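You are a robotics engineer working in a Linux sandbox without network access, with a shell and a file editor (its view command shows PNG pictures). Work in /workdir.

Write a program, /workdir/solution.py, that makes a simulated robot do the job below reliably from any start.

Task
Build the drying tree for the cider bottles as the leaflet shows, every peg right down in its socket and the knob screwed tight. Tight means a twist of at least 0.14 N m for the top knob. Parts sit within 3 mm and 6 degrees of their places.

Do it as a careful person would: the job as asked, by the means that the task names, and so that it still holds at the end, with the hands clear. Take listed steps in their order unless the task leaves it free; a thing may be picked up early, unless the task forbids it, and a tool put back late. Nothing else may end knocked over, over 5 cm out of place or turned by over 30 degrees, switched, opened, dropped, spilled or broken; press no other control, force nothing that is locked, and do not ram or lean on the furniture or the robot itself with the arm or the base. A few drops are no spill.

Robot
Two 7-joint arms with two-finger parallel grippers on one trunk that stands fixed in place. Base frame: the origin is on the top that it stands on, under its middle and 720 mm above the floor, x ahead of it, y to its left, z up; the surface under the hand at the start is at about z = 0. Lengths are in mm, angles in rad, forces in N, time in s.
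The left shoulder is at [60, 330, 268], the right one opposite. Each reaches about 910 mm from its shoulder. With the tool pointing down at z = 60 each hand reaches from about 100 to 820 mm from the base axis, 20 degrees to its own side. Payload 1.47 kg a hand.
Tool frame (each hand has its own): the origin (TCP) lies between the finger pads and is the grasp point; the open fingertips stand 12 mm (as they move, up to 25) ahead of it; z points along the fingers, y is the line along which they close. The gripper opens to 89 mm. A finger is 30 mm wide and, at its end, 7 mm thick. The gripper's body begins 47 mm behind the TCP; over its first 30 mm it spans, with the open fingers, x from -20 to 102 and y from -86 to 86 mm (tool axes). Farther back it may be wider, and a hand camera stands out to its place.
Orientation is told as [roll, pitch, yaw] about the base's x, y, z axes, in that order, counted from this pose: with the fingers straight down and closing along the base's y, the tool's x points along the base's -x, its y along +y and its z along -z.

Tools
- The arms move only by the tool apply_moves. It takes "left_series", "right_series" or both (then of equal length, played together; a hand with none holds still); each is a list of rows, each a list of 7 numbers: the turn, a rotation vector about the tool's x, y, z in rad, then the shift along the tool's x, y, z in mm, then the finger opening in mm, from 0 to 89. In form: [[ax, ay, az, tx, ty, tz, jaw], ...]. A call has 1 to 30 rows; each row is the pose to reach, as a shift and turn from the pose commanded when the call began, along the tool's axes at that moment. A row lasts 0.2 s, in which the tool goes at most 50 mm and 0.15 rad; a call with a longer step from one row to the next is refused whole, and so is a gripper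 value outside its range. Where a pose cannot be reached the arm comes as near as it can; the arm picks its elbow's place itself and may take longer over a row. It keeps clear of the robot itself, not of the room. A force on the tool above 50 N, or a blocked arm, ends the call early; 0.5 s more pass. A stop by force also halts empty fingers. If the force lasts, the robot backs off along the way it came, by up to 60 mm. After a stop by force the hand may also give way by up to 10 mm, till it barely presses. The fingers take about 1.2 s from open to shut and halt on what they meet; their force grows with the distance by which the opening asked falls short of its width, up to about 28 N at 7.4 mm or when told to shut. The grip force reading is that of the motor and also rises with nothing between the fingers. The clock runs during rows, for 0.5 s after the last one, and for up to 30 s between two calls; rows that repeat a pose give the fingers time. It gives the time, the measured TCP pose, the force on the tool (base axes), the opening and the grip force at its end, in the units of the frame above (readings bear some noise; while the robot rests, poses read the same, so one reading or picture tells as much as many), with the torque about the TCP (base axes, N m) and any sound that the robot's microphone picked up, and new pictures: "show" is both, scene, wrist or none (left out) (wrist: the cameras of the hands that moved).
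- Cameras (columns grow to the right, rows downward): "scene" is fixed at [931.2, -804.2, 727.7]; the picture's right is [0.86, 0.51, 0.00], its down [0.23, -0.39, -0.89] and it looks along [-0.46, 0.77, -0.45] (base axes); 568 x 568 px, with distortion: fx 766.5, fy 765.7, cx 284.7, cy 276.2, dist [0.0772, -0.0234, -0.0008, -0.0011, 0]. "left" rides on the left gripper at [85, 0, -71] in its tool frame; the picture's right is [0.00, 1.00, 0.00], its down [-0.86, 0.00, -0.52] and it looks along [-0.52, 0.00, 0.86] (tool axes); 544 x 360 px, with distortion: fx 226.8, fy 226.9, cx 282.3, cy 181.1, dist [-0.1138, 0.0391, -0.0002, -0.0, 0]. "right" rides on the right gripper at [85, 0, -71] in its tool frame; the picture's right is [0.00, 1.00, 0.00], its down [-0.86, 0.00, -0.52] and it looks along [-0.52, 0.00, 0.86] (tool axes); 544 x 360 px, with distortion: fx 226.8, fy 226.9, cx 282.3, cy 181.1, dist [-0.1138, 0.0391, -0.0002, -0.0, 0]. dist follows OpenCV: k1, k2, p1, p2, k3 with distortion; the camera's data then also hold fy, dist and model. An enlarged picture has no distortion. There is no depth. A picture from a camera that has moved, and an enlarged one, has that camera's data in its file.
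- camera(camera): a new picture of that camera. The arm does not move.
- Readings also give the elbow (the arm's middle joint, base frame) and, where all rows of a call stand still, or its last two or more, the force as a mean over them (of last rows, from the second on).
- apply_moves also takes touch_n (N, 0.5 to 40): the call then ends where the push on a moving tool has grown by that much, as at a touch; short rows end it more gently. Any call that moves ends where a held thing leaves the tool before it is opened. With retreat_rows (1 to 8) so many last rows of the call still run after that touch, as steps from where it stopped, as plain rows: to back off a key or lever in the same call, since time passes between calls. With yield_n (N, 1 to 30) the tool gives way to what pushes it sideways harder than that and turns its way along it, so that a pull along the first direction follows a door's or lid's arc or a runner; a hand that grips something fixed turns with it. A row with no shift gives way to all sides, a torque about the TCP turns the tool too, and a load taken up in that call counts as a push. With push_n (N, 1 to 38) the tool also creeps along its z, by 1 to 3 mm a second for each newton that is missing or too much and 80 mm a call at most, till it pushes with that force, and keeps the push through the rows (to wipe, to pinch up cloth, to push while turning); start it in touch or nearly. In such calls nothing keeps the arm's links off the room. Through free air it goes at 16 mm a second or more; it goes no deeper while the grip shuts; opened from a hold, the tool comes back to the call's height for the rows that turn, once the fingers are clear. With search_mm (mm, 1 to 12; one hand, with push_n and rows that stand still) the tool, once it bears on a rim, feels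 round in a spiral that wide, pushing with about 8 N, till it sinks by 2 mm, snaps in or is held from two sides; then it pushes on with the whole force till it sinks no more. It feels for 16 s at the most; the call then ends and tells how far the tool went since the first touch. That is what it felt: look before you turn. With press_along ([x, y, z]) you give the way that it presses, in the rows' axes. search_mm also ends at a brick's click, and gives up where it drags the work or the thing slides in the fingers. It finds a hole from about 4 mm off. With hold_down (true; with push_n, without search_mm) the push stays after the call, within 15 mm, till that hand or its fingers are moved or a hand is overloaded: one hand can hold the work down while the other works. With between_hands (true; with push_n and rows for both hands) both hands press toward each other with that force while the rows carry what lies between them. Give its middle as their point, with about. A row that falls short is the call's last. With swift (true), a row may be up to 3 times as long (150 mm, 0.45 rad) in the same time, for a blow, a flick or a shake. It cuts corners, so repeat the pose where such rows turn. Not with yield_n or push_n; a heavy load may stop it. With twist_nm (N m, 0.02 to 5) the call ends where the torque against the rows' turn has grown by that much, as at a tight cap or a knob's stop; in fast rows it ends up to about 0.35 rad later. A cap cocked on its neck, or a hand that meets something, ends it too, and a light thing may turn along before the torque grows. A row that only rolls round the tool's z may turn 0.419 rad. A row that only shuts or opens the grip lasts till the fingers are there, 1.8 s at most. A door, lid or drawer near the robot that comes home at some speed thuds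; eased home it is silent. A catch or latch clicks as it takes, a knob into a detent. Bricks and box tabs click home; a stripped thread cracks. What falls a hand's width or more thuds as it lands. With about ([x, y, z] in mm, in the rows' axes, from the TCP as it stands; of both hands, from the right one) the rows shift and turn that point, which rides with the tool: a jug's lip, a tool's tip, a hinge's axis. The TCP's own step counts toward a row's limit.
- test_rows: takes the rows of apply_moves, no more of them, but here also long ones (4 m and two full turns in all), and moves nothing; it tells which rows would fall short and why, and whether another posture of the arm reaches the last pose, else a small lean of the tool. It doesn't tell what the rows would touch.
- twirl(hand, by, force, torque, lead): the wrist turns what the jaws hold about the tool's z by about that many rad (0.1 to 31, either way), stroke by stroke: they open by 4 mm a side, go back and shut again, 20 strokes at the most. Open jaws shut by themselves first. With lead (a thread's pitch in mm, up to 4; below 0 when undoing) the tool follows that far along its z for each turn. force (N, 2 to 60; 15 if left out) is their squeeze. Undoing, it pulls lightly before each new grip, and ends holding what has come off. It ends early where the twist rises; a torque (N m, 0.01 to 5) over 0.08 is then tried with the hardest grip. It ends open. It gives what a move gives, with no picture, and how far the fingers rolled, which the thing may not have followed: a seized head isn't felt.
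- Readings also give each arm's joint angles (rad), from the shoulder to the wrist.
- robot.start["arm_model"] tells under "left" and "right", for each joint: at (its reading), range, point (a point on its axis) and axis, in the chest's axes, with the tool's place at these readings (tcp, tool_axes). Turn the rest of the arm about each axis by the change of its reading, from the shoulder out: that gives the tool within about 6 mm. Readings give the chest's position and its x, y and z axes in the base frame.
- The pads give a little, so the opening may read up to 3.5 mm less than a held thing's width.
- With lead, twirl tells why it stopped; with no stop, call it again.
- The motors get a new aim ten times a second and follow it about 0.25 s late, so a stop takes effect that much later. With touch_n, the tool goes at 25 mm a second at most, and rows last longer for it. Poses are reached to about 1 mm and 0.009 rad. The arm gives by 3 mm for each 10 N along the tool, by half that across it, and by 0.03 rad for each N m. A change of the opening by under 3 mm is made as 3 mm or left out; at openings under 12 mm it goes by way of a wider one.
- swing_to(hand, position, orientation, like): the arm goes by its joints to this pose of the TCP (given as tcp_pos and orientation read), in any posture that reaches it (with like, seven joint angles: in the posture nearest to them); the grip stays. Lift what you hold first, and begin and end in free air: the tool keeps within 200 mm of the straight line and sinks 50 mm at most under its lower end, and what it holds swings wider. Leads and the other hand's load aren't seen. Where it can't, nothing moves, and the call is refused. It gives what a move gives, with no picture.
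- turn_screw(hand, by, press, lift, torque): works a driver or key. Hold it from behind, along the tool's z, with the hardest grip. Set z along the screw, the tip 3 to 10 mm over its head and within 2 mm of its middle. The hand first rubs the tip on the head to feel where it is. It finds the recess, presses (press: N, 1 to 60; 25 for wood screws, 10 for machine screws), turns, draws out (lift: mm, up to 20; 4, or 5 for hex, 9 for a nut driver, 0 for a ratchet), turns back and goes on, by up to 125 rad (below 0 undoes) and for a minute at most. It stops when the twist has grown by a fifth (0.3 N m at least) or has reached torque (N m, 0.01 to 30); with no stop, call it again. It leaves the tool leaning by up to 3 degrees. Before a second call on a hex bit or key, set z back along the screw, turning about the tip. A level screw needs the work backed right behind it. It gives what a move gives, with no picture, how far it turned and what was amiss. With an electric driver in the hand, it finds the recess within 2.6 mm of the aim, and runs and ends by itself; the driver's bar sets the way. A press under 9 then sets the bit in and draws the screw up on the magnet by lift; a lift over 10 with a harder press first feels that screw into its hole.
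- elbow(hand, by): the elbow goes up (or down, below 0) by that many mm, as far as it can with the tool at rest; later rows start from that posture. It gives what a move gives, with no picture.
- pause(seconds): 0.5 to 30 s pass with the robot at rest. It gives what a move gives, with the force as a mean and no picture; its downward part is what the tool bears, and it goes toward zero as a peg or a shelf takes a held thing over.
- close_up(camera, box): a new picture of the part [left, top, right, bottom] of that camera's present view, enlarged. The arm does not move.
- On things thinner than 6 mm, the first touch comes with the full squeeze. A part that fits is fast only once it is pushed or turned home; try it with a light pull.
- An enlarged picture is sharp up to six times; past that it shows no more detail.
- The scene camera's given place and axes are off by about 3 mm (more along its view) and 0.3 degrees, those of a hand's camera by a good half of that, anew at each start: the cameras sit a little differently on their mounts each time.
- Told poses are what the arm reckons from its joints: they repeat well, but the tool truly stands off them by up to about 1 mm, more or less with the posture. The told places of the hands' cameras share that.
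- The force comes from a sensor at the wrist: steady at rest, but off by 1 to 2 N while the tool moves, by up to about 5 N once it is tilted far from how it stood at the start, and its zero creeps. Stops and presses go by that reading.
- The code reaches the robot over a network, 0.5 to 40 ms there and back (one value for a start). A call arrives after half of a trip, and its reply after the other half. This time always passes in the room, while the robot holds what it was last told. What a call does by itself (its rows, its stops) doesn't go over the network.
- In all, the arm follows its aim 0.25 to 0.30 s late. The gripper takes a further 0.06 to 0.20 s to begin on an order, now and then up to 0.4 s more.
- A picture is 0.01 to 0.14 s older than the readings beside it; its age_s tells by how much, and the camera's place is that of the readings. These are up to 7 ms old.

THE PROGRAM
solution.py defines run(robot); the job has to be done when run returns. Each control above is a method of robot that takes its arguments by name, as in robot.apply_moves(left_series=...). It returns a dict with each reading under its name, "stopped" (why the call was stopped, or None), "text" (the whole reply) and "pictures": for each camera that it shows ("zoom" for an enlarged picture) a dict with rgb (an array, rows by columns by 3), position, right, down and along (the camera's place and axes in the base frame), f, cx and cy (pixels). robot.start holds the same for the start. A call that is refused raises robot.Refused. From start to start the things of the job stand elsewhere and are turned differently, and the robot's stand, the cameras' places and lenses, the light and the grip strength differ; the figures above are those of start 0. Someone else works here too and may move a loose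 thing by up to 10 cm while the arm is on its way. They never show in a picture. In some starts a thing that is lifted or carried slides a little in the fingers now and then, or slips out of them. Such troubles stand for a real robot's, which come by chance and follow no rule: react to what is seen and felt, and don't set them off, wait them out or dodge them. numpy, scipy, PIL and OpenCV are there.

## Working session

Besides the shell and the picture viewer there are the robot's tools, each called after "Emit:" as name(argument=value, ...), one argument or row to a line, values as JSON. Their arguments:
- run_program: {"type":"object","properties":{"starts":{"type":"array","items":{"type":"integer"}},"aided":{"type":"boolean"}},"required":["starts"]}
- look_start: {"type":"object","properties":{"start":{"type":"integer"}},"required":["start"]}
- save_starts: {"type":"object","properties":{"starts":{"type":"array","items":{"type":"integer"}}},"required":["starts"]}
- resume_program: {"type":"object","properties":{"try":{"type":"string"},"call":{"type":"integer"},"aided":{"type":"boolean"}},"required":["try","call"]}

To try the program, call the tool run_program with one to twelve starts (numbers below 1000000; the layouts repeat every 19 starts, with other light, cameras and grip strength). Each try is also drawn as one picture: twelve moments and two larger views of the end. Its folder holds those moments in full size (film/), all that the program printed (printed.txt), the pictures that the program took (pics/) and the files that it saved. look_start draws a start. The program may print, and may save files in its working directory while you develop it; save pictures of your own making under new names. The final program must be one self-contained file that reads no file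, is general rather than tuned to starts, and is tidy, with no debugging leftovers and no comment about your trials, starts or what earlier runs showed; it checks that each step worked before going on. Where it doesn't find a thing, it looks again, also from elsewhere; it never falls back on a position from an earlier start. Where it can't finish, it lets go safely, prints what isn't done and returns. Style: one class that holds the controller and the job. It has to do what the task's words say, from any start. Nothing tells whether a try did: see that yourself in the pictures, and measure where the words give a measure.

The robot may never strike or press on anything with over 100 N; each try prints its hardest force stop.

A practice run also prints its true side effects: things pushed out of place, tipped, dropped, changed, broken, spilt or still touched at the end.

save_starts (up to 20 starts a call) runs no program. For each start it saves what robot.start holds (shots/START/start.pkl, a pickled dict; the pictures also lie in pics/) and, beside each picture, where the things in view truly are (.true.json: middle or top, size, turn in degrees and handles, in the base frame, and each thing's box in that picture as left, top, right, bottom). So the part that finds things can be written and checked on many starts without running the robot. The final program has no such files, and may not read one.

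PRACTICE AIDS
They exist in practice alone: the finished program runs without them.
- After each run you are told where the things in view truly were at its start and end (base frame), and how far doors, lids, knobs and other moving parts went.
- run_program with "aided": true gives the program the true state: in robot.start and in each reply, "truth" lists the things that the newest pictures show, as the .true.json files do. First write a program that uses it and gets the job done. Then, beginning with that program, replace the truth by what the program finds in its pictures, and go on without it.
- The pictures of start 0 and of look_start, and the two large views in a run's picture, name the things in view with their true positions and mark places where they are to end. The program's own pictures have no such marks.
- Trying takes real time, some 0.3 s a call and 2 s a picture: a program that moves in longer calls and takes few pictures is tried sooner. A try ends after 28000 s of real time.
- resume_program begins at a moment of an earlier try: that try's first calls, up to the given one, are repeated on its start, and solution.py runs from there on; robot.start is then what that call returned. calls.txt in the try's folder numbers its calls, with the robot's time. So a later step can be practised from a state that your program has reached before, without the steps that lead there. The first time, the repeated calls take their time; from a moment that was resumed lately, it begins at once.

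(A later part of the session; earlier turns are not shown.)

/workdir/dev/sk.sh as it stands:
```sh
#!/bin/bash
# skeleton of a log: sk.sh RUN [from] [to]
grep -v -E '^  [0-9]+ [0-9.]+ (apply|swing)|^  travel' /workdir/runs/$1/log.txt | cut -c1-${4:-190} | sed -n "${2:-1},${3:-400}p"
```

Emit:
run_program(
  starts=[152,165,153,154,155,156,157,158],
  aided=true,
)

```text
start 152: the program ran to its end; ended at 501 s after 259 calls; force stops 0; side effects: tree knob is still touched; picture: runs/033_start152/film.png
truly, at the start (base frame, mm): drip dish middle [292.0, 221.0, 35.0], turned 170.0 degrees; red tier middle [390.0, -150.0, 68.0], turned 82.0 degrees; green tier middle [291.0, 670.0, 63.0], turned -170.0 degrees; bottle peg middle [239.0, -95.0, 66.0], turned 77.0 degrees; bottle peg middle [251.0, -44.0, 66.0], turned 77.0 degrees; bottle peg middle [263.0, 6.0, 66.0], turned 77.0 degrees; bottle peg middle [188.0, -83.0, 66.0], turned 77.0 degrees; bottle peg middle [200.0, -33.0, 66.0], turned 77.0 degrees; bottle peg middle [212.0, 18.0, 66.0], turned 77.0 degrees; bottle peg middle [313.0, 406.0, 66.0], turned 87.0 degrees; bottle peg middle [316.0, 458.0, 66.0], turned 87.0 degrees; bottle peg middle [318.0, 509.0, 66.0], turned 87.0 degrees; bottle peg middle [261.0, 408.0, 66.0], turned 87.0 degrees; bottle peg middle [264.0, 460.0, 66.0], turned 87.0 degrees; bottle peg middle [266.0, 512.0, 66.0], turned 87.0 degrees; top knob middle [439.0, 601.0, 18.0], turned 54.0 degrees
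truly, at the end (base frame, mm): drip dish middle [357.0, 164.0, 35.0], turned 171.0 degrees; red tier middle [357.0, 165.0, 118.0], turned 110.0 degrees; green tier middle [357.0, 165.0, 228.0], turned 140.0 degrees; bottle peg middle [239.0, -95.0, 66.0], turned 77.0 degrees; bottle peg middle [251.0, -44.0, 66.0], turned 77.0 degrees; bottle peg middle [263.0, 6.0, 66.0], turned 77.0 degrees; bottle peg middle [188.0, -83.0, 66.0], turned 77.0 degrees; bottle peg middle [200.0, -33.0, 66.0], turned 77.0 degrees; bottle peg middle [212.0, 18.0, 66.0], turned 77.0 degrees; bottle peg middle [313.0, 406.0, 66.0], turned 87.0 degrees; bottle peg middle [316.0, 458.0, 66.0], turned 87.0 degrees; bottle peg middle [318.0, 509.0, 66.0], turned 87.0 degrees; bottle peg middle [261.0, 408.0, 66.0], turned 87.0 degrees; bottle peg middle [264.0, 460.0, 66.0], turned 87.0 degrees; bottle peg middle [266.0, 512.0, 66.0], turned 87.0 degrees; top knob middle [357.0, 165.0, 307.0], turned 20.0 degrees
Setback: the dish is not where it was
Setback: the red slipped out of the right hand
Setback: the left arm finds no free way
Setback: the knob slipped out of the left hand
HALT knob on the stud
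['red@lift', 'green@way', 'knob@way'] calls 259 t 500.8 cpu 140

start 165: the program ran to its end; ended at 712 s after 360 calls; force stops 0; side effects: tree knob is still touched; picture: runs/033_start165/film.png
truly, at the start (base frame, mm): drip dish middle [258.0, 290.0, 35.0], turned -90.0 degrees; red tier middle [464.0, 33.0, 68.0], turned 18.0 degrees; green tier middle [483.0, 465.0, 63.0], turned 91.0 degrees; bottle peg middle [258.0, -56.0, 66.0], turned 106.0 degrees; bottle peg middle [244.0, -6.0, 66.0], turned 106.0 degrees; bottle peg middle [230.0, 44.0, 66.0], turned 106.0 degrees; bottle peg middle [208.0, -70.0, 66.0], turned 106.0 degrees; bottle peg middle [194.0, -20.0, 66.0], turned 106.0 degrees; bottle peg middle [180.0, 30.0, 66.0], turned 106.0 degrees; bottle peg middle [249.0, 483.0, 66.0], turned 86.0 degrees; bottle peg middle [253.0, 535.0, 66.0], turned 86.0 degrees; bottle peg middle [256.0, 587.0, 66.0], turned 86.0 degrees; bottle peg middle [197.0, 486.0, 66.0], turned 86.0 degrees; bottle peg middle [201.0, 538.0, 66.0], turned 86.0 degrees; bottle peg middle [204.0, 590.0, 66.0], turned 86.0 degrees; top knob middle [465.0, 569.0, 18.0], turned 101.0 degrees
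truly, at the end (base frame, mm): drip dish middle [257.0, 290.0, 35.0], turned -90.0 degrees; red tier middle [257.0, 290.0, 118.0], turned -91.0 degrees; green tier middle [257.0, 291.0, 228.0], turned -62.0 degrees; bottle peg middle [258.0, -56.0, 66.0], turned 106.0 degrees; bottle peg middle [244.0, -6.0, 66.0], turned 106.0 degrees; bottle peg middle [230.0, 44.0, 66.0], turned 106.0 degrees; bottle peg middle [208.0, -70.0, 66.0], turned 106.0 degrees; bottle peg middle [194.0, -20.0, 66.0], turned 106.0 degrees; bottle peg middle [180.0, 30.0, 66.0], turned 106.0 degrees; bottle peg middle [249.0, 483.0, 66.0], turned 90.0 degrees; bottle peg middle [253.0, 535.0, 66.0], turned 86.0 degrees; bottle peg middle [256.0, 587.0, 66.0], turned 86.0 degrees; bottle peg middle [197.0, 486.0, 66.0], turned 86.0 degrees; bottle peg middle [200.0, 538.0, 66.0], turned 86.0 degrees; bottle peg middle [203.0, 590.0, 66.0], turned 86.0 degrees; top knob middle [257.0, 291.0, 307.0], turned -32.0 degrees
Setback: the red slipped out of the right hand
Setback: the green is not where it was
Setback: the green slipped out of the left hand
Setback: the green slipped out of the left hand
Setback: the knob is not where it was
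Setback: the knob slipped out of the left hand
HALT knob on the stud
['red@way', 'green@way', 'knob@way'] calls 360 t 711.7 cpu 232

start 153: the program ran to its end; ended at 1195 s after 626 calls; force stops 0; side effects: none; picture: runs/033_start153/film.png
truly, at the start (base frame, mm): drip dish middle [344.0, 94.0, 35.0], turned -132.0 degrees; red tier middle [270.0, -194.0, 68.0], turned -68.0 degrees; green tier middle [581.0, 35.0, 63.0], turned -130.0 degrees; bottle peg middle [91.0, -146.0, 66.0], turned 32.0 degrees; bottle peg middle [135.0, -118.0, 66.0], turned 32.0 degrees; bottle peg middle [179.0, -90.0, 66.0], turned 32.0 degrees; bottle peg middle [63.0, -102.0, 66.0], turned 32.0 degrees; bottle peg middle [107.0, -74.0, 66.0], turned 32.0 degrees; bottle peg middle [151.0, -46.0, 66.0], turned 32.0 degrees; bottle peg middle [510.0, 213.0, 66.0], turned 68.0 degrees; bottle peg middle [529.0, 261.0, 66.0], turned 68.0 degrees; bottle peg middle [549.0, 309.0, 66.0], turned 68.0 degrees; bottle peg middle [462.0, 232.0, 66.0], turned 68.0 degrees; bottle peg middle [481.0, 280.0, 66.0], turned 68.0 degrees; bottle peg middle [501.0, 328.0, 66.0], turned 68.0 degrees; top knob middle [778.0, 249.0, 18.0], turned 18.0 degrees
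truly, at the end (base frame, mm): drip dish middle [344.0, 94.0, 35.0], turned -132.0 degrees; red tier middle [629.0, 191.0, 68.0], turned 120.0 degrees; green tier middle [581.0, 35.0, 63.0], turned -130.0 degrees; bottle peg middle [91.0, -146.0, 66.0], turned 32.0 degrees; bottle peg middle [135.0, -118.0, 66.0], turned 32.0 degrees; bottle peg middle [179.0, -90.0, 66.0], turned 32.0 degrees; bottle peg middle [63.0, -102.0, 66.0], turned 32.0 degrees; bottle peg middle [107.0, -74.0, 66.0], turned 32.0 degrees; bottle peg middle [151.0, -46.0, 66.0], turned 32.0 degrees; bottle peg middle [510.0, 213.0, 66.0], turned 68.0 degrees; bottle peg middle [529.0, 261.0, 66.0], turned 68.0 degrees; bottle peg middle [549.0, 309.0, 66.0], turned 68.0 degrees; bottle peg middle [462.0, 232.0, 66.0], turned 68.0 degrees; bottle peg middle [481.0, 280.0, 66.0], turned 68.0 degrees; bottle peg middle [501.0, 328.0, 66.0], turned 68.0 degrees; top knob middle [778.0, 249.0, 18.0], turned 18.0 degrees
Setback: the red tier does not go on its spigot
Setback: can't get a good hold of the red
Setback: can't get a good hold of the red
Setback: can't get a good hold of the red
Setback: can't get a good hold of the red
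Setback: can't get a good hold of the red
Setback: can't get a good hold of the red
Setback: can't get a good hold of the red
Not done: the red tier, the red tier's pegs, the green tier, the knob, the green tier's pegs, centring the tiers, parking the hands
['red@lift'] calls 626 t 1195.3 cpu 197

start 154: the program ran to its end; ended at 737 s after 402 calls; force stops 0; side effects: tree knob is still touched; picture: runs/033_start154/film.png
truly, at the start (base frame, mm): drip dish middle [342.0, 107.0, 35.0], turned -144.0 degrees; red tier middle [294.0, -175.0, 68.0], turned -69.0 degrees; green tier middle [653.0, 153.0, 63.0], turned 165.0 degrees; bottle peg middle [150.0, -130.0, 66.0], turned 54.0 degrees; bottle peg middle [180.0, -88.0, 66.0], turned 54.0 degrees; bottle peg middle [211.0, -46.0, 66.0], turned 54.0 degrees; bottle peg middle [108.0, -99.0, 66.0], turned 54.0 degrees; bottle peg middle [138.0, -57.0, 66.0], turned 54.0 degrees; bottle peg middle [169.0, -15.0, 66.0], turned 54.0 degrees; bottle peg middle [523.0, 243.0, 66.0], turned 25.0 degrees; bottle peg middle [570.0, 266.0, 66.0], turned 25.0 degrees; bottle peg middle [617.0, 288.0, 66.0], turned 25.0 degrees; bottle peg middle [501.0, 290.0, 66.0], turned 25.0 degrees; bottle peg middle [548.0, 313.0, 66.0], turned 25.0 degrees; bottle peg middle [595.0, 335.0, 66.0], turned 25.0 degrees; top knob middle [696.0, 367.0, 18.0], turned 76.0 degrees
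truly, at the end (base frame, mm): drip dish middle [342.0, 107.0, 35.0], turned -144.0 degrees; red tier middle [342.0, 107.0, 118.0], turned 37.0 degrees; green tier middle [342.0, 107.0, 228.0], turned 127.0 degrees; bottle peg middle [150.0, -130.0, 66.0], turned 54.0 degrees; bottle peg middle [180.0, -88.0, 66.0], turned 54.0 degrees; bottle peg middle [211.0, -46.0, 66.0], turned 54.0 degrees; bottle peg middle [108.0, -99.0, 66.0], turned 54.0 degrees; bottle peg middle [138.0, -57.0, 66.0], turned 54.0 degrees; bottle peg middle [169.0, -15.0, 66.0], turned 54.0 degrees; bottle peg middle [523.0, 243.0, 66.0], turned 25.0 degrees; bottle peg middle [570.0, 266.0, 66.0], turned 25.0 degrees; bottle peg middle [617.0, 288.0, 66.0], turned 25.0 degrees; bottle peg middle [501.0, 290.0, 66.0], turned 25.0 degrees; bottle peg middle [548.0, 313.0, 66.0], turned 25.0 degrees; bottle peg middle [595.0, 335.0, 66.0], turned 25.0 degrees; top knob middle [343.0, 107.0, 307.0], turned 97.0 degrees
Setback: the red tier does not go on its spigot
Setback: can't get a good hold of the red
Setback: can't get a good hold of the red
Setback: the red slipped out of the left hand
Setback: the green slipped out of the left hand
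Setback: the knob slipped out of the left hand
HALT knob on the stud
['red@lift', 'green@way', 'knob@lift'] calls 402 t 737.1 cpu 148

start 155: the program ran to its end; ended at 946 s after 500 calls; force stops 0; side effects: tree knob is still touched; picture: runs/033_start155/film.png
truly, at the start (base frame, mm): drip dish middle [428.0, 40.0, 35.0], turned 134.0 degrees; red tier middle [188.0, -134.0, 68.0], turned 1.0 degrees; green tier middle [638.0, 126.0, 63.0], turned -71.0 degrees; bottle peg middle [127.0, 4.0, 66.0], turned 43.0 degrees; bottle peg middle [166.0, 40.0, 66.0], turned 43.0 degrees; bottle peg middle [204.0, 75.0, 66.0], turned 43.0 degrees; bottle peg middle [92.0, 43.0, 66.0], turned 43.0 degrees; bottle peg middle [130.0, 78.0, 66.0], turned 43.0 degrees; bottle peg middle [169.0, 113.0, 66.0], turned 43.0 degrees; bottle peg middle [552.0, 291.0, 66.0], turned 12.0 degrees; bottle peg middle [603.0, 302.0, 66.0], turned 12.0 degrees; bottle peg middle [654.0, 313.0, 66.0], turned 12.0 degrees; bottle peg middle [541.0, 342.0, 66.0], turned 12.0 degrees; bottle peg middle [592.0, 353.0, 66.0], turned 12.0 degrees; bottle peg middle [643.0, 364.0, 66.0], turned 12.0 degrees; top knob middle [760.0, 229.0, 18.0], turned 32.0 degrees
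truly, at the end (base frame, mm): drip dish middle [428.0, 40.0, 35.0], turned 134.0 degrees; red tier middle [428.0, 40.0, 118.0], turned 74.0 degrees; green tier middle [428.0, 40.0, 228.0], turned -138.0 degrees; bottle peg middle [127.0, 4.0, 66.0], turned 43.0 degrees; bottle peg middle [166.0, 40.0, 66.0], turned 43.0 degrees; bottle peg middle [204.0, 75.0, 66.0], turned 43.0 degrees; bottle peg middle [92.0, 43.0, 66.0], turned 43.0 degrees; bottle peg middle [130.0, 78.0, 66.0], turned 43.0 degrees; bottle peg middle [169.0, 113.0, 66.0], turned 43.0 degrees; bottle peg middle [552.0, 291.0, 66.0], turned 12.0 degrees; bottle peg middle [603.0, 302.0, 66.0], turned 12.0 degrees; bottle peg middle [654.0, 313.0, 66.0], turned 12.0 degrees; bottle peg middle [541.0, 342.0, 66.0], turned 12.0 degrees; bottle peg middle [592.0, 353.0, 66.0], turned 12.0 degrees; bottle peg middle [643.0, 364.0, 66.0], turned 12.0 degrees; top knob middle [428.0, 40.0, 307.0], turned -77.0 degrees
Setback: the red slipped out of the left hand
Setback: the green slipped out of the left hand
Setback: not found: green
Setback: the knob slipped out of the left hand
HALT knob on the stud
['red@poised', 'green@poised', 'knob@way'] calls 500 t 946.3 cpu 290

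start 156: the program ran to its end; ended at 612 s after 505 calls; force stops 0; side effects: tree upper on the floor; picture: runs/033_start156/film.png
truly, at the start (base frame, mm): drip dish middle [411.0, 157.0, 35.0], turned -50.0 degrees; red tier middle [284.0, -91.0, 68.0], turned 155.0 degrees; green tier middle [690.0, 427.0, 63.0], turned -21.0 degrees; bottle peg middle [119.0, 25.0, 66.0], turned 14.0 degrees; bottle peg middle [170.0, 37.0, 66.0], turned 14.0 degrees; bottle peg middle [220.0, 49.0, 66.0], turned 14.0 degrees; bottle peg middle [107.0, 75.0, 66.0], turned 14.0 degrees; bottle peg middle [158.0, 88.0, 66.0], turned 14.0 degrees; bottle peg middle [208.0, 100.0, 66.0], turned 14.0 degrees; bottle peg middle [476.0, 421.0, 66.0], turned 48.0 degrees; bottle peg middle [511.0, 460.0, 66.0], turned 48.0 degrees; bottle peg middle [546.0, 498.0, 66.0], turned 48.0 degrees; bottle peg middle [438.0, 456.0, 66.0], turned 48.0 degrees; bottle peg middle [473.0, 495.0, 66.0], turned 48.0 degrees; bottle peg middle [508.0, 533.0, 66.0], turned 48.0 degrees; top knob middle [663.0, 287.0, 18.0], turned 27.0 degrees
truly, at the end (base frame, mm): drip dish middle [411.0, 157.0, 35.0], turned -50.0 degrees; red tier middle [411.0, 157.0, 118.0], turned 70.0 degrees; bottle peg middle [119.0, 25.0, 66.0], turned 14.0 degrees; bottle peg middle [170.0, 37.0, 66.0], turned 14.0 degrees; bottle peg middle [220.0, 49.0, 66.0], turned 14.0 degrees; bottle peg middle [107.0, 75.0, 66.0], turned 14.0 degrees; bottle peg middle [158.0, 88.0, 66.0], turned 14.0 degrees; bottle peg middle [208.0, 100.0, 66.0], turned 14.0 degrees; bottle peg middle [476.0, 421.0, 66.0], turned 48.0 degrees; bottle peg middle [511.0, 460.0, 66.0], turned 48.0 degrees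; bottle peg middle [546.0, 498.0, 66.0], turned 48.0 degrees; bottle peg middle [438.0, 456.0, 66.0], turned 48.0 degrees; bottle peg middle [473.0, 495.0, 66.0], turned 48.0 degrees; bottle peg middle [508.0, 533.0, 66.0], turned 48.0 degrees; top knob middle [663.0, 287.0, 18.0], turned 27.0 degrees; leaflet middle [391.0, 613.0, 133.0], turned 46.0 degrees
Setback: the red slipped out of the left hand
Setback: can't make out the green
Setback: can't make out the green
Setback: can't make out the green
Setback: can't make out the green
Setback: can't make out the green
Setback: can't make out the green
Setback: can't make out the green
Setback: can't make out the green
Not done: the green tier, the knob, the green tier's pegs, centring the tiers, parking the hands
['red@way', 'green@lift'] calls 505 t 611.9 cpu 89

start 157: the program ran to its end; ended at 584 s after 406 calls; force stops 0; side effects: tree upper on the floor; picture: runs/033_start157/film.png
truly, at the start (base frame, mm): drip dish middle [416.0, 66.0, 35.0], turned -126.0 degrees; red tier middle [329.0, -200.0, 68.0], turned 38.0 degrees; green tier middle [639.0, 185.0, 63.0], turned 175.0 degrees; bottle peg middle [158.0, -134.0, 66.0], turned 57.0 degrees; bottle peg middle [186.0, -90.0, 66.0], turned 57.0 degrees; bottle peg middle [215.0, -47.0, 66.0], turned 57.0 degrees; bottle peg middle [114.0, -105.0, 66.0], turned 57.0 degrees; bottle peg middle [143.0, -62.0, 66.0], turned 57.0 degrees; bottle peg middle [171.0, -18.0, 66.0], turned 57.0 degrees; bottle peg middle [520.0, 319.0, 66.0], turned 26.0 degrees; bottle peg middle [567.0, 341.0, 66.0], turned 26.0 degrees; bottle peg middle [614.0, 364.0, 66.0], turned 26.0 degrees; bottle peg middle [497.0, 365.0, 66.0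], turned 26.0 degrees; bottle peg middle [544.0, 388.0, 66.0], turned 26.0 degrees; bottle peg middle [591.0, 411.0, 66.0], turned 26.0 degrees; top knob middle [767.0, 287.0, 18.0], turned -37.0 degrees
truly, at the end (base frame, mm): drip dish middle [416.0, 66.0, 35.0], turned -126.0 degrees; red tier middle [416.0, 66.0, 118.0], turned 54.0 degrees; green tier middle [331.0, 35.0, -682.0], turned -13.0 degrees; bottle peg middle [158.0, -134.0, 66.0], turned 57.0 degrees; bottle peg middle [186.0, -90.0, 66.0], turned 57.0 degrees; bottle peg middle [215.0, -47.0, 66.0], turned 57.0 degrees; bottle peg middle [114.0, -105.0, 66.0], turned 57.0 degrees; bottle peg middle [143.0, -62.0, 66.0], turned 57.0 degrees; bottle peg middle [171.0, -18.0, 66.0], turned 57.0 degrees; bottle peg middle [520.0, 319.0, 66.0], turned 26.0 degrees; bottle peg middle [567.0, 341.0, 66.0], turned 26.0 degrees; bottle peg middle [614.0, 364.0, 66.0], turned 26.0 degrees; bottle peg middle [497.0, 365.0, 66.0], turned 26.0 degrees; bottle peg middle [544.0, 388.0, 66.0], turned 26.0 degrees; bottle peg middle [591.0, 411.0, 66.0], turned 26.0 degrees; top knob middle [767.0, 287.0, 18.0], turned -37.0 degrees
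Setback: the red slipped out of the left hand
Setback: the green slipped out of the left hand
Setback: not found: green
Setback: not found: green
Setback: not found: green
Setback: not found: green
Setback: not found: green
Setback: not found: green
Setback: not found: green
Not done: the green tier, the knob, the green tier's pegs, centring the tiers, parking the hands
['red@poised', 'green@way'] calls 406 t 584.4 cpu 79

start 158: the program ran to its end; ended at 3584 s after 1883 calls; force stops 0; side effects: none; picture: runs/033_start158/film.png
truly, at the start (base frame, mm): drip dish middle [392.0, 116.0, 35.0], turned 52.0 degrees; red tier middle [260.0, -221.0, 68.0], turned 60.0 degrees; green tier middle [676.0, 153.0, 63.0], turned -140.0 degrees; bottle peg middle [156.0, -88.0, 66.0], turned 27.0 degrees; bottle peg middle [202.0, -64.0, 66.0], turned 27.0 degrees; bottle peg middle [248.0, -40.0, 66.0], turned 27.0 degrees; bottle peg middle [132.0, -42.0, 66.0], turned 27.0 degrees; bottle peg middle [178.0, -18.0, 66.0], turned 27.0 degrees; bottle peg middle [224.0, 6.0, 66.0], turned 27.0 degrees; bottle peg middle [557.0, 295.0, 66.0], turned 26.0 degrees; bottle peg middle [603.0, 318.0, 66.0], turned 26.0 degrees; bottle peg middle [650.0, 341.0, 66.0], turned 26.0 degrees; bottle peg middle [534.0, 342.0, 66.0], turned 26.0 degrees; bottle peg middle [580.0, 365.0, 66.0], turned 26.0 degrees; bottle peg middle [627.0, 388.0, 66.0], turned 26.0 degrees; top knob middle [727.0, 275.0, 18.0], turned 93.0 degrees
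truly, at the end (base frame, mm): drip dish middle [392.0, 116.0, 35.0], turned 52.0 degrees; red tier middle [392.0, 116.0, 118.0], turned 112.0 degrees; green tier middle [668.0, 322.0, 53.0], turned 4.0 degrees; bottle peg middle [156.0, -88.0, 66.0], turned 27.0 degrees; bottle peg middle [202.0, -64.0, 66.0], turned 27.0 degrees; bottle peg middle [248.0, -40.0, 66.0], turned 27.0 degrees; bottle peg middle [132.0, -42.0, 66.0], turned 27.0 degrees; bottle peg middle [178.0, -18.0, 66.0], turned 27.0 degrees; bottle peg middle [224.0, 6.0, 66.0], turned 27.0 degrees; bottle peg middle [545.0, 292.0, 66.0], turned 23.0 degrees; bottle peg middle [593.0, 312.0, 66.0], turned 23.0 degrees; bottle peg middle [643.0, 329.0, 66.0], turned 8.0 degrees; bottle peg middle [524.0, 339.0, 66.0], turned 23.0 degrees; bottle peg middle [572.0, 360.0, 66.0], turned 23.0 degrees; bottle peg middle [620.0, 381.0, 66.0], turned 24.0 degrees; top knob middle [658.0, 249.0, 23.0], turned 3.0 degrees
Setback: the red slipped out of the left hand
Setback: the green tier does not go on its spigot
Setback: the knob slipped out of the left hand
Setback: not found: knob
Setback: not found: knob
Setback: not found: knob
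Setback: not found: knob
Setback: not found: knob
Setback: not found: knob
Setback: not found: knob
Not done: the knob, the green tier's pegs, centring the tiers, parking the hands
['red@way', 'green@lift', 'knob@poised'] calls 1883 t 3583.6 cpu 1372
```

```bash
cd /workdir && exec 2>&1; dev/sk.sh 033_start153 | awk '/put_tier/{f=1} f' | head -60 | cut -c1-200
```

```text
41 t=55.6 put_tier red
41 t=55.6 take red
41 t=55.6 fetch red left 0.0
  46 measure red True share 0.91 [ 269.83 -193.64    0.1 ] yaw -7.7 moved [0.3  4.1  9.81] err [-0.22  0.35 -0.4 ] yaw 0.3 tilt 0.0/0
  48 measure red True share 0.88 [ 269.93 -193.58   -0.09] yaw -7.7 moved [ 0.1   0.06 -0.2 ] err [-0.12  0.44 -0.59] yaw 0.3 tilt 0.0/0
DROP red lift [ 269.89 -193.68   34.41]
54 t=78.3 bring left red dish
  58 load red  shares [0.37 0.43] slid [ 0.04  0.25 33.69] [ -0.07   0.16 -12.3 ] err [-5.74  1.54  0.02] yaw 12.4 tilt 0.4/7
  58 measure dish True share 0.89 [343.97  94.87   0.04] yaw 18.1 moved [-0.84  0.44  0.23] err [-0.05  0.88  0.04] yaw 0.1 tilt 0.0/0
  61 load red  shares [0.4  0.38] slid [0. 0. 0.] [0. 0. 0.] err [-4.98  2.96  0.52] yaw 12.2 tilt 0.5/7
  61 measure dish True share 0.85 [343.85  94.87   0.12] yaw 18.1 moved [-0.12 -0.    0.08] err [-0.16  0.86  0.12] yaw 0.1 tilt 0.0/0
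62 t=85.7 push_down left 10
  short 22.0
64 FAIL in put_tier: the red tier does not go on its spigot
64 t=96.8 back_out
65 t=98.0 put_tier red
65 t=98.0 take red
65 t=98.0 set_down left red
68 t=107.3 release left red table
70 t=110.5 find
  71 measure red True share 0.93 [ 284.91 -136.52    0.05] yaw 47.9 moved [ 0.19 -0.63  1.05] err [-0.05  0.45 -0.45] yaw -0.1 tilt 0.0/0
71 t=110.5 pick_up red
78 t=125.7 set_down left red
81 t=133.1 release left red table
83 t=136.2 find
  84 measure red True share 0.91 [ 286.26 -136.24   -0.19] yaw 60.2 moved [1.35 0.28 0.81] err [ 0.29  0.7  -0.69] yaw 0.2 tilt 0.1/0
84 t=136.2 pick_up red
91 t=151.6 set_down left red
94 t=158.8 release left red table
96 t=161.9 find
  97 measure red True share 0.94 [ 286.85 -136.28   -0.06] yaw 60.0 moved [ 0.59 -0.04  0.94] err [-0.15  0.68 -0.56] yaw 0.0 tilt 0.0/0
97 t=161.9 pick_up red
104 t=176.6 set_down left red
107 t=183.8 release left red table
109 t=186.9 find
  110 measure red True share 0.92 [ 286.98 -137.07   -0.01] yaw 59.9 moved [ 0.14 -0.79  0.99] err [-0.05 -0.1  -0.51] yaw -0.1 tilt 0.0/0
110 t=186.9 pick_up red
117 t=202.0 set_down left red
120 t=209.1 release left red table
122 t=212.3 find
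  123 measure red True share 0.91 [ 287.1 -137.8   -0.2] yaw 59.9 moved [ 0.12 -0.73  0.8 ] err [ 0.08  0.16 -0.7 ] yaw -0.1 tilt 0.0/0
123 t=212.3 pick_up red
130 t=227.0 set_down left red
133 t=234.2 release left red table
135 t=237.4 find
  136 measure red True share 0.92 [ 287.2  -138.18    0.02] yaw 60.0 moved [ 0.1  -0.38  1.02] err [ 0.16  0.77 -0.48] yaw -0.0 tilt 0.0/0
136 t=237.4 pick_up red
143 FAIL in take: can't get a good hold of the red
143 FAIL in put_tier: can't get a good hold of the red
143 t=252.3 back_out
144 t=253.9 put_tier red
144 t=253.9 take red
144 t=253.9 set_down left red
147 t=261.4 release left red table
149 t=264.6 find
  150 measure red True share 0.91 [ 287.9  -138.81   -0.03] yaw 90.1 moved [ 0.7  -0.62  0.97] err [-0.08  0.17 -0.53] yaw 0.1 tilt 0.0/0
150 t=264.6 pick_up red
157 t=279.2 set_down left red
160 t=286.4 release left red table
162 t=289.5 find
```

```bash
cd /workdir && exec 2>&1; awk '/DROP green/{f=1} f' runs/033_start156/log.txt | head -40 | cut -c1-220
```

```text
DROP green lift [690.95 427.26  35.43]
  115 190.1 apply l  [690.3, 427.1, 129.4] [-0.002, -0.002, -2.984] F [-0.1, 0.1, -0.4] w 88.5 0.0 
  116 192.4 apply l  [690.2, 427.4, 130.2] [-0.002, 0.0, -2.984] F [-0.1, 0.1, -0.5] w 42.0 20.8 
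116 t=192.4 bring left green red
  117 194.4 swing l  [410.7, 157.1, 313.2] [-0.005, -0.002, 2.291] F [1.0, 0.0, -1.0] w 42.0 20.9  [ 0.44 -0.3   0.02  2.1   0.    1.34 -0.39]
  travel left cost 1.2 posture off 0.02
  118 195.3 apply l  [412.3, 157.6, 314.2] [-0.004, -0.003, 2.284] F [0.5, -0.2, -1.5] w 42.0 20.4 
  119 load green  shares [0.34 0.37] slid [0. 0. 0.] [0. 0. 0.] err [-8.28  7.17 34.23] yaw -0.4 tilt 0.2/15
  119 measure red False share 0.48 [412.25 156.3   50.16] yaw -49.1 moved [0. 0. 0.] err [ 2.1  -1.55 -0.34] yaw 0.9 tilt 0.2/2
119 t=195.3 inspect left red
  120 197.2 swing l  [368.4, 181.4, 329.8] [0.003, 0.002, 2.618] F [0.3, -0.2, -1.6] w 42.0 20.9  [ 0.43 -0.46  0.01  2.19  0.01  1.41 -0.08]
  travel left cost 0.0 posture off 0.02
  121 measure red True share 0.69 [412.62 156.46  50.33] yaw -49.5 moved [0.37 0.16 0.17] err [ 1.46 -0.39 -0.17] yaw -0.5 tilt 0.2/0
  122 198.9 swing l  [412.4, 156.5, 317.0] [-0.005, 0.002, 2.278] F [-0.3, 0.1, 4.1] w 42.0 21.4  [ 0.49 -0.3  -0.02  2.09 -0.01  1.35 -0.4 ]
  travel left cost 1.2 posture off 0.03
  123 199.8 apply l  [412.6, 157.2, 317.2] [0.0, 0.003, 2.283] F [-0.6, 0.4, 8.1] w 42.0 21.5 
  124 200.8 apply l  [412.0, 157.3, 317.1] [-0.005, 0.003, 2.279] F [-1.1, 0.1, 12.6] w 42.0 21.0 
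  125 load green  shares [0.3 0.4] slid [ 0.41  0.39 27.43] [ -0.2    0.2  -29.58] err [-8.04  8.32  6.71] yaw 29.9 tilt 0.8/16
  125 measure red True share 0.53 [410.29 152.25  50.58] yaw -42.9 moved [-2.33 -4.21  0.24] err [-1.51 -3.55  0.08] yaw 6.1 tilt 0.2/1
  126 202.9 apply l  [409.8, 154.6, 331.4] [0.004, -0.025, 1.89] F [0.0, -0.5, -1.8] w 42.0 21.0 
  127 204.0 apply l  [410.0, 153.6, 341.1] [0.009, -0.004, 1.878] F [-0.1, 0.1, -1.8] w 42.0 20.6 
  128 load green  shares [0.34 0.32] slid [0. 0. 0.] [0. 0. 0.] err [-4.41 10.47  6.7 ] yaw 29.9 tilt 0.7/16
  128 measure red True share 0.53 [413.46 157.32  50.16] yaw -50.9 moved [ 3.18  5.07 -0.42] err [ 2.43  0.09 -0.34] yaw -1.9 tilt 0.2/0
  129 205.7 apply l  [414.2, 156.8, 341.5] [-0.007, -0.018, 1.74] F [0.2, -0.1, -1.9] w 42.0 21.0 
  130 load green  shares [0.39 0.37] slid [0. 0. 0.] [0. 0. 0.] err [-2.57 10.72  7.09] yaw 29.0 tilt 0.5/15
  130 measure red True share 0.53 [410.3  155.57  50.1 ] yaw -46.2 moved [-3.16 -1.75 -0.06] err [-0.64 -1.54 -0.4 ] yaw 2.8 tilt 0.1/0
130 t=205.7 inspect left red
  131 207.6 swing l  [384.9, 199.6, 380.7] [0.0, 0.003, 2.094] F [0.5, -0.2, -1.6] w 42.0 20.5  [ 0.38 -0.42  0.    2.01  0.    1.55 -0.67]
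  132 208.5 swing l  [385.3, 198.2, 330.0] [0.0, 0.002, 2.093] F [0.2, 0.1, -1.9] w 42.0 20.6  [ 0.38 -0.44  0.    2.17  0.    1.41 -0.67]
  travel left cost 0.8 posture off 0.0
  133 measure red True share 0.76 [412.45 156.66  50.67] yaw -49.5 moved [2.15 1.09 0.57] err [ 1.31 -0.17  0.17] yaw -0.5 tilt 0.2/0
  134 210.1 swing l  [412.1, 157.9, 341.8] [-0.005, -0.009, 1.77] F [0.1, -0.3, -1.9] w 42.0 20.7  [ 0.45 -0.29  0.01  2.01 -0.01  1.42 -0.91]
  travel left cost 1.2 posture off 0.01
  135 211.0 apply l  [412.1, 158.3, 341.1] [-0.007, -0.009, 1.763] F [0.3, -0.2, -1.7] w 42.0 20.5 
  136 load green  shares [0.37 0.36] slid [0. 0. 0.] [0. 0. 0.] err [-3.56 10.7   6.69] yaw 29.3 tilt 0.3/16
  136 measure red True share 0.60 [410.87 155.94  49.69] yaw -47.2 moved [-1.57 -0.73 -0.98] err [-0.14 -0.94 -0.81] yaw 1.8 tilt 0.1/0
  137 212.6 apply l  [409.7, 156.5, 314.8] [0.0, -0.004, 1.806] F [0.4, -0.2, -1.0] w 42.0 21.1 
137 t=212.6 push_down left 10
  138 214.8 apply l {'touch_n': 10} [410.6, 156.0, 308.4] [-0.002, 0.005, 1.805] F [0.2, -0.9, 0.5] w 42.0 20.7 ['stopped in row 9 (left hand): TOUCH'] [ 0.45 -0.3   0.01  2.12  0.01  1.32 -0.88]
  short 21.8
```

```bash
cd /workdir && exec 2>&1; awk '/DROP green/{f=1} f' runs/033_start156/log.txt | sed -n 41,66p | cut -c1-220; echo ......; awk '/DROP green/{f=1} f' runs/033_start157/log.txt | head -14 | cut -c1-220; echo .....; dev/sk.sh 033_start158 1 3000 | awk '/DROP green/{f=1} f' | head -90 | cut -c1-180
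```

```text
  139 228.8 apply l {'push_n': 10, 'search_mm': 4} [414.3, 147.5, 229.2] [-0.014, 0.007, 1.81] F [0.8, -1.3, 0.0] w 42.0 20.8 ['the left tool went since the first touch: [3.4, -8.3, -79.2]'] [ 0.45 -0.24  0.03  2.3   0. 
139 t=228.8 release left green red
  140 230.6 apply l  [414.3, 147.6, 228.7] [-0.012, 0.005, 1.81] F [-0.1, -0.3, -0.4] w 88.8 0.1 ['heard: thud, thud'] [ 0.45 -0.24  0.03  2.3   0.    1.07 -0.86]
  141 231.9 apply l  [413.6, 147.4, 313.7] [-0.018, 0.007, 1.81] F [0.5, 0.3, -0.3] w 88.8 0.1 
  142 measure green False share 0.24 [410.85 156.14 164.69] yaw -77.2 moved [0. 0. 0.] err [-744.16 1049.25  909.19] yaw 19.8 tilt 0.1/111
142 t=231.9 inspect left green
  143 233.4 swing l  [385.9, 199.4, 395.3] [-0.005, 0.004, 2.098] F [0.3, 0.3, -0.1] w 88.8 0.0  [ 0.37 -0.41  0.01  1.96  0.    1.58 -0.67]
  travel left cost 0.0 posture off 0.01
  144 measure green False share 0.19 [410.85 156.14 164.69] yaw -77.2 moved [0. 0. 0.] err [-743.16 1049.25  909.19] yaw 21.8 tilt 0.1/110
144 t=233.4 find
  147 234.9 swing l  [387.8, 199.8, 389.8] [-0.003, -0.002, 2.096] F [0.1, -0.1, -0.3] w 88.8 0.0  [ 0.37 -0.4   0.01  1.97 -0.    1.57 -0.67]
  travel left cost 0.0 posture off 0.01
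  149 235.9 swing l  [389.7, 203.5, 390.1] [-0.003, 0.0, 2.096] F [0.7, 0.2, -0.5] w 88.8 0.0  [ 0.37 -0.4   0.    1.97 -0.    1.57 -0.68]
  travel left cost 0.0 posture off 0.0
  151 238.0 swing l  [299.5, 570.4, 420.0] [0.007, 0.0, -2.356] F [0.2, -0.4, -0.8] w 88.8 0.0  [-0.76 -0.41 -0.02  1.89 -0.    1.67  0.  ]
  travel left cost -55.0 posture off 0.02
  152 240.6 swing r  [225.4, -143.2, 390.1] [-0.002, 0.0, -2.096] F [0.1, -0.7, -0.3] w 88.8 0.1  [ 0.82 -0.74  0.01  2.19  0.01  1.69 -0.21]
  travel right cost 0.0 posture off 0.02
  154 243.3 swing r  [300.5, -571.2, 419.9] [0.0, -0.002, 2.356] F [0.3, -0.6, -0.7] w 88.8 0.0  [-0.76 -0.41 -0.02  1.89 -0.01  1.67  0.01]
  travel right cost -55.0 posture off 0.02
  155 246.0 swing l  [500.8, 250.8, 389.9] [0.002, -0.002, -3.139] F [-0.1, 0.2, -0.7] w 88.8 0.1  [ 0.13 -0.08  0.05  1.67  0.01  1.56  0.17]
  travel left cost 0.0 posture off 0.05
  157 measure dish True share 0.96 [412.75 156.53   0.16] yaw -19.6 moved [-2.25  1.53  0.16] err [ 1.71 -0.44  0.16] yaw 0.4 tilt 0.1/0
  158 248.2 swing l  [367.9, 181.1, 394.7] [0.0, -0.005, 2.622] F [0.4, -0.1, -0.3] w 88.8 0.0  [ 0.43 -0.43  0.01  1.97  0.    1.6  -0.07]
  travel left cost 0.0 posture off 0.02
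  159 measure green False share 0.21 [410.72 156.29 164.78] yaw -77.2 moved [0. 0. 0.] err [-743.33 1049.41  909.28] yaw 21.8 tilt 0.1/110
......
DROP green way [559.72 142.2  120.31]
  87 148.9 apply l  [560.3, 142.8, 214.1] [0.003, -0.005, 3.138] F [-0.2, 0.0, -0.5] w 88.8 0.1 ['heard: thud, thud'] [ 0.31  0.23  0.05  1.8  -0.01  1.12  0.36]
  88 151.1 apply l  [560.3, 142.9, 214.0] [0.003, -0.005, 3.14] F [-0.1, -0.1, -0.4] w 0.0 23.1 ['heard: thud'] [ 0.31  0.23  0.05  1.8  -0.01  1.12  0.36]
  89 152.2 pause r {'seconds': 0.6} [300.3, -570.4, 419.7] [-0.004, 0.002, 2.356] F [0.4, -0.3, 0.2] w 88.8 0.0 
89 SLIP the green slipped out of the left hand , -0.32, 0.11]
right_moment: [0.05, 0.06, 0.0]
right_grip_width: 88.8
right_grasp_force: 0.0
right_joint angles: [-0.752, -0.415, -0.026, 1.892, -0.007, 1.663, 0.009]
right_elbow: [7.9, -283.0, 556.9]
chest position: [-0.3, -0.2, 267.9]
chest axes: [[1.0, 0.0, 0.0], [0.0, 1.0, 0.0], [0.0, 0.0, 1.0]]
89 FAIL in put_tier: the green slipped out of the left hand
89 t=152.2 back_out
.....
DROP green lift [675.67 153.57  35.1 ]
110 t=188.2 bring left green red
  113 load green  shares [0.27 0.4 ] slid [ 0.4  -0.12 31.24] [ 0.04  0.3  26.87] err [-9.6   6.86  4.56] yaw -25.3 tilt 0.0/12
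  113 measure red True share 0.62 [389.77 118.45  51.18] yaw 52.2 moved [-1.74  1.39  1.1 ] err [ 0.65  0.6  -0.32] yaw 0.2 tilt 0.2/3
  115 load green  shares [0.41 0.36] slid [0. 0. 0.] [0. 0. 0.] err [-12.02   2.55   3.76] yaw -24.9 tilt 0.3/13
  115 measure red True share 0.62 [391.49 117.45  49.89] yaw 52.1 moved [ 1.72 -1.01 -1.29] err [-0.52  1.24 -0.61] yaw 0.1 tilt 0.2/0
  117 load green  shares [0.38 0.37] slid [0. 0. 0.] [0. 0. 0.] err [-12.07   2.33   4.06] yaw -25.0 tilt 0.3/13
  117 measure red True share 0.56 [393.26 117.8   50.9 ] yaw 51.1 moved [1.77 0.36 1.01] err [1.38 1.86 0.4 ] yaw -0.9 tilt 0.1/0
118 t=196.2 push_down left 10
  short 26.5
120 FAIL in put_tier: the green tier does not go on its spigot
120 t=215.0 back_out
121 t=216.5 put_tier green
121 t=216.5 take green
121 t=216.5 set_down left green
124 t=223.9 release left green table
126 t=227.0 find
126 t=227.0 circle green
  densest green [618.4  146.48  -1.  ] [598.4  176.48  27.  ]
  fit_fallen 2 green [598.4  176.48  27.  ] share 0.78 [597.78 174.43   0.19] tilt 0
  141 measure green True share 0.94 [597.86 174.21   0.24] yaw -3.6 moved [ 0.08 -0.21  0.05] err [-1.14  1.1  -0.26] yaw -0.6 tilt 0.1/0
  circle True [597.86 174.21   0.24] err [-1.14  1.1  -0.26] yaw -0.6 tilt 0.1/0 set()
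141 t=242.1 fetch green left 0.0
  145 measure green True share 0.91 [598.27 173.58   0.21] yaw -3.6 moved [ 0.41 -0.63 -0.03] err [-0.82  0.55 -0.29] yaw -0.6 tilt 0.1/0
  147 measure green True share 0.93 [598.27 173.61   0.35] yaw -3.6 moved [0.01 0.03 0.14] err [-0.87  0.59 -0.15] yaw -0.6 tilt 0.1/0
151 t=276.7 bring left green red
  155 load green  shares [0.87 0.87] slid [-0.35 -0.25  0.1 ] [-0.15  0.02  0.11] err [-1.31  0.74 -0.05] yaw 0.1 tilt 0.5/1
  155 measure red True share 0.82 [391.43 117.12  50.42] yaw 52.3 moved [-1.83 -0.69 -0.49] err [-0.49  0.85 -0.08] yaw 0.3 tilt 0.2/0
156 t=283.3 push_down left 10
  short -0.1
157 t=287.5 release left green red
  160 measure green True share 0.90 [391.48 116.92 165.04] yaw -37.9 moved [-0.08  0.25 -0.38] err [-0.65  0.92 -0.46] yaw 0.1 tilt 0.1/0
160 t=290.6 put_knob
160 t=290.6 take knob
160 t=290.6 fetch knob left 0.0
  165 measure knob True share 0.88 [725.79 275.37   0.36] yaw 3.1 moved [-3.02 -2.19  6.05] err [-1.21  0.35  0.36] yaw 0.1 tilt 0.0/0
  167 measure knob True share 0.89 [725.84 275.37   0.22] yaw 3.3 moved [ 0.05 -0.   -0.14] err [-1.14  0.36  0.22] yaw 0.3 tilt 0.1/0
171 t=304.9 bring left knob green
DROP knob poised [391.94 116.88 324.72]
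  177 313.4 pause r {'seconds': 0.6} [300.1, -570.6, 419.7] [0.0, 0.0, 2.358] F [0.2, -0.3, 0.0] w 88.8 0.1 
177 SLIP the knob slipped out of the left hand , -0.29, -0.02]
right_moment: [0.05, 0.02, 0.0]
right_grip_width: 88.8
right_grasp_force: 0.1
right_joint angles: [-0.759, -0.414, -0.019, 1.892, -0.007, 1.665, 0.005]
right_elbow: [9.1, -282.9, 557.0]
chest position: [0.0, -0.2, 267.9]
chest axes: [[1.0, 0.0, 0.0], [0.0, 1.0, 0.0], [0.0, 0.0, 1.0]]
177 FAIL in bring: the knob slipped out of the left hand
177 FAIL in put_knob: the knob slipped out of the left hand
177 t=313.4 back_out
179 t=316.5 find
179 t=316.5 circle knob
  densest knob [391.94 116.88   0.  ] [491.94 246.88 195.  ]
  fit_fallen 3 knob [491.94 246.88 195.  ] share 0.30 [508.33 321.81 188.43] tilt 18
  circle False [491.94 246.88 174.  ] err [  98.94  130.88 -115.  ] yaw 9.0 tilt 0.0/0 {'knob'}
195 t=333.6 circle knob
  densest knob [320. 525.   0.] [460. 525. 111.]
  fit_fallen 4 knob [460. 525. 111.] share 0.33 [466.79 538.79  67.49] tilt 87
  circle False [460. 525.  90.] err [  67.  409. -199.] yaw 9.0 tilt 0.0/0 {'knob'}
210 t=365.4 circle knob
  densest knob [55. 30.  0.] [ 5. 30. 75.]
  fit_fallen 5 knob [ 5. 30. 75.] share 0.47 [-15.15   2.99  36.27] tilt 85
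  circle False [ 5. 30. 54.] err [-388.  -86. -235.] yaw 9.0 tilt 0.0/0 {'knob'}
225 t=396.3 circle knob
  densest knob [235. 560.   0.] [345. 440.  39.]
  fit_fallen 6 knob [345. 440.  39.] share 0.44 [381.38 442.19  45.57] tilt 75
  circle False [345. 440.  18.] err [ -48.  324. -271.] yaw 9.0 tilt 0.0/0 {'knob'}
243 t=440.4 circle knob
  circle False [320. 490.   0.] err [ -73.  374. -289.] yaw 9.0 tilt 0.0/0 {'knob'}
243 t=440.4 circle knob
  circle False [65. 20.  0.] err [-328.  -96. -289.] yaw 9.0 tilt 0.0/0 {'knob'}
243 t=440.4 circle knob
  densest knob [325. 395.   0.] [335. 415. 111.]
  fit_fallen 7 knob [335. 415. 111.] share 0.33 [349.74 411.03  88.91] tilt 51
  circle False [335. 415.  90.] err [ -58.  299. -199.] yaw 9.0 tilt 0.0/0 {'knob'}
260 t=471.5 circle knob
  densest knob [530. 570.   0.] [530. 560.  39.]
  fit_fallen 8 knob [530. 560.  39.] share 0.44 [518.27 560.63  38.86] tilt 93
  circle False [530. 560.  18.] err [ 137.  444. -271.] yaw 9.0 tilt 0.0/0 {'knob'}
275 t=488.1 circle knob
  densest knob [445. 245.   0.] [385. 315. 135.]
  fit_fallen 9 knob [385. 315. 135.] share 0.34 [421.49 407.18 108.7 ] tilt 133
  circle False [385. 315. 114.] err [  -8.  199. -175.] yaw 9.0 tilt 0.0/0 {'knob'}
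290 t=518.3 circle knob
  densest knob [475. 495.   0.] [525. 565.  39.]
  fit_fallen 10 knob [525. 565.  39.] share 0.46 [522.92 602.43  31.37] tilt 54
  circle False [525. 565.  18.] err [ 132.  449. -271.] yaw 9.0 tilt 0.0/0 {'knob'}
308 t=563.5 circle knob
  circle False [65. -5.  0.] err [-328. -121. -289.] yaw 9.0 tilt 0.0/0 {'knob'}
```

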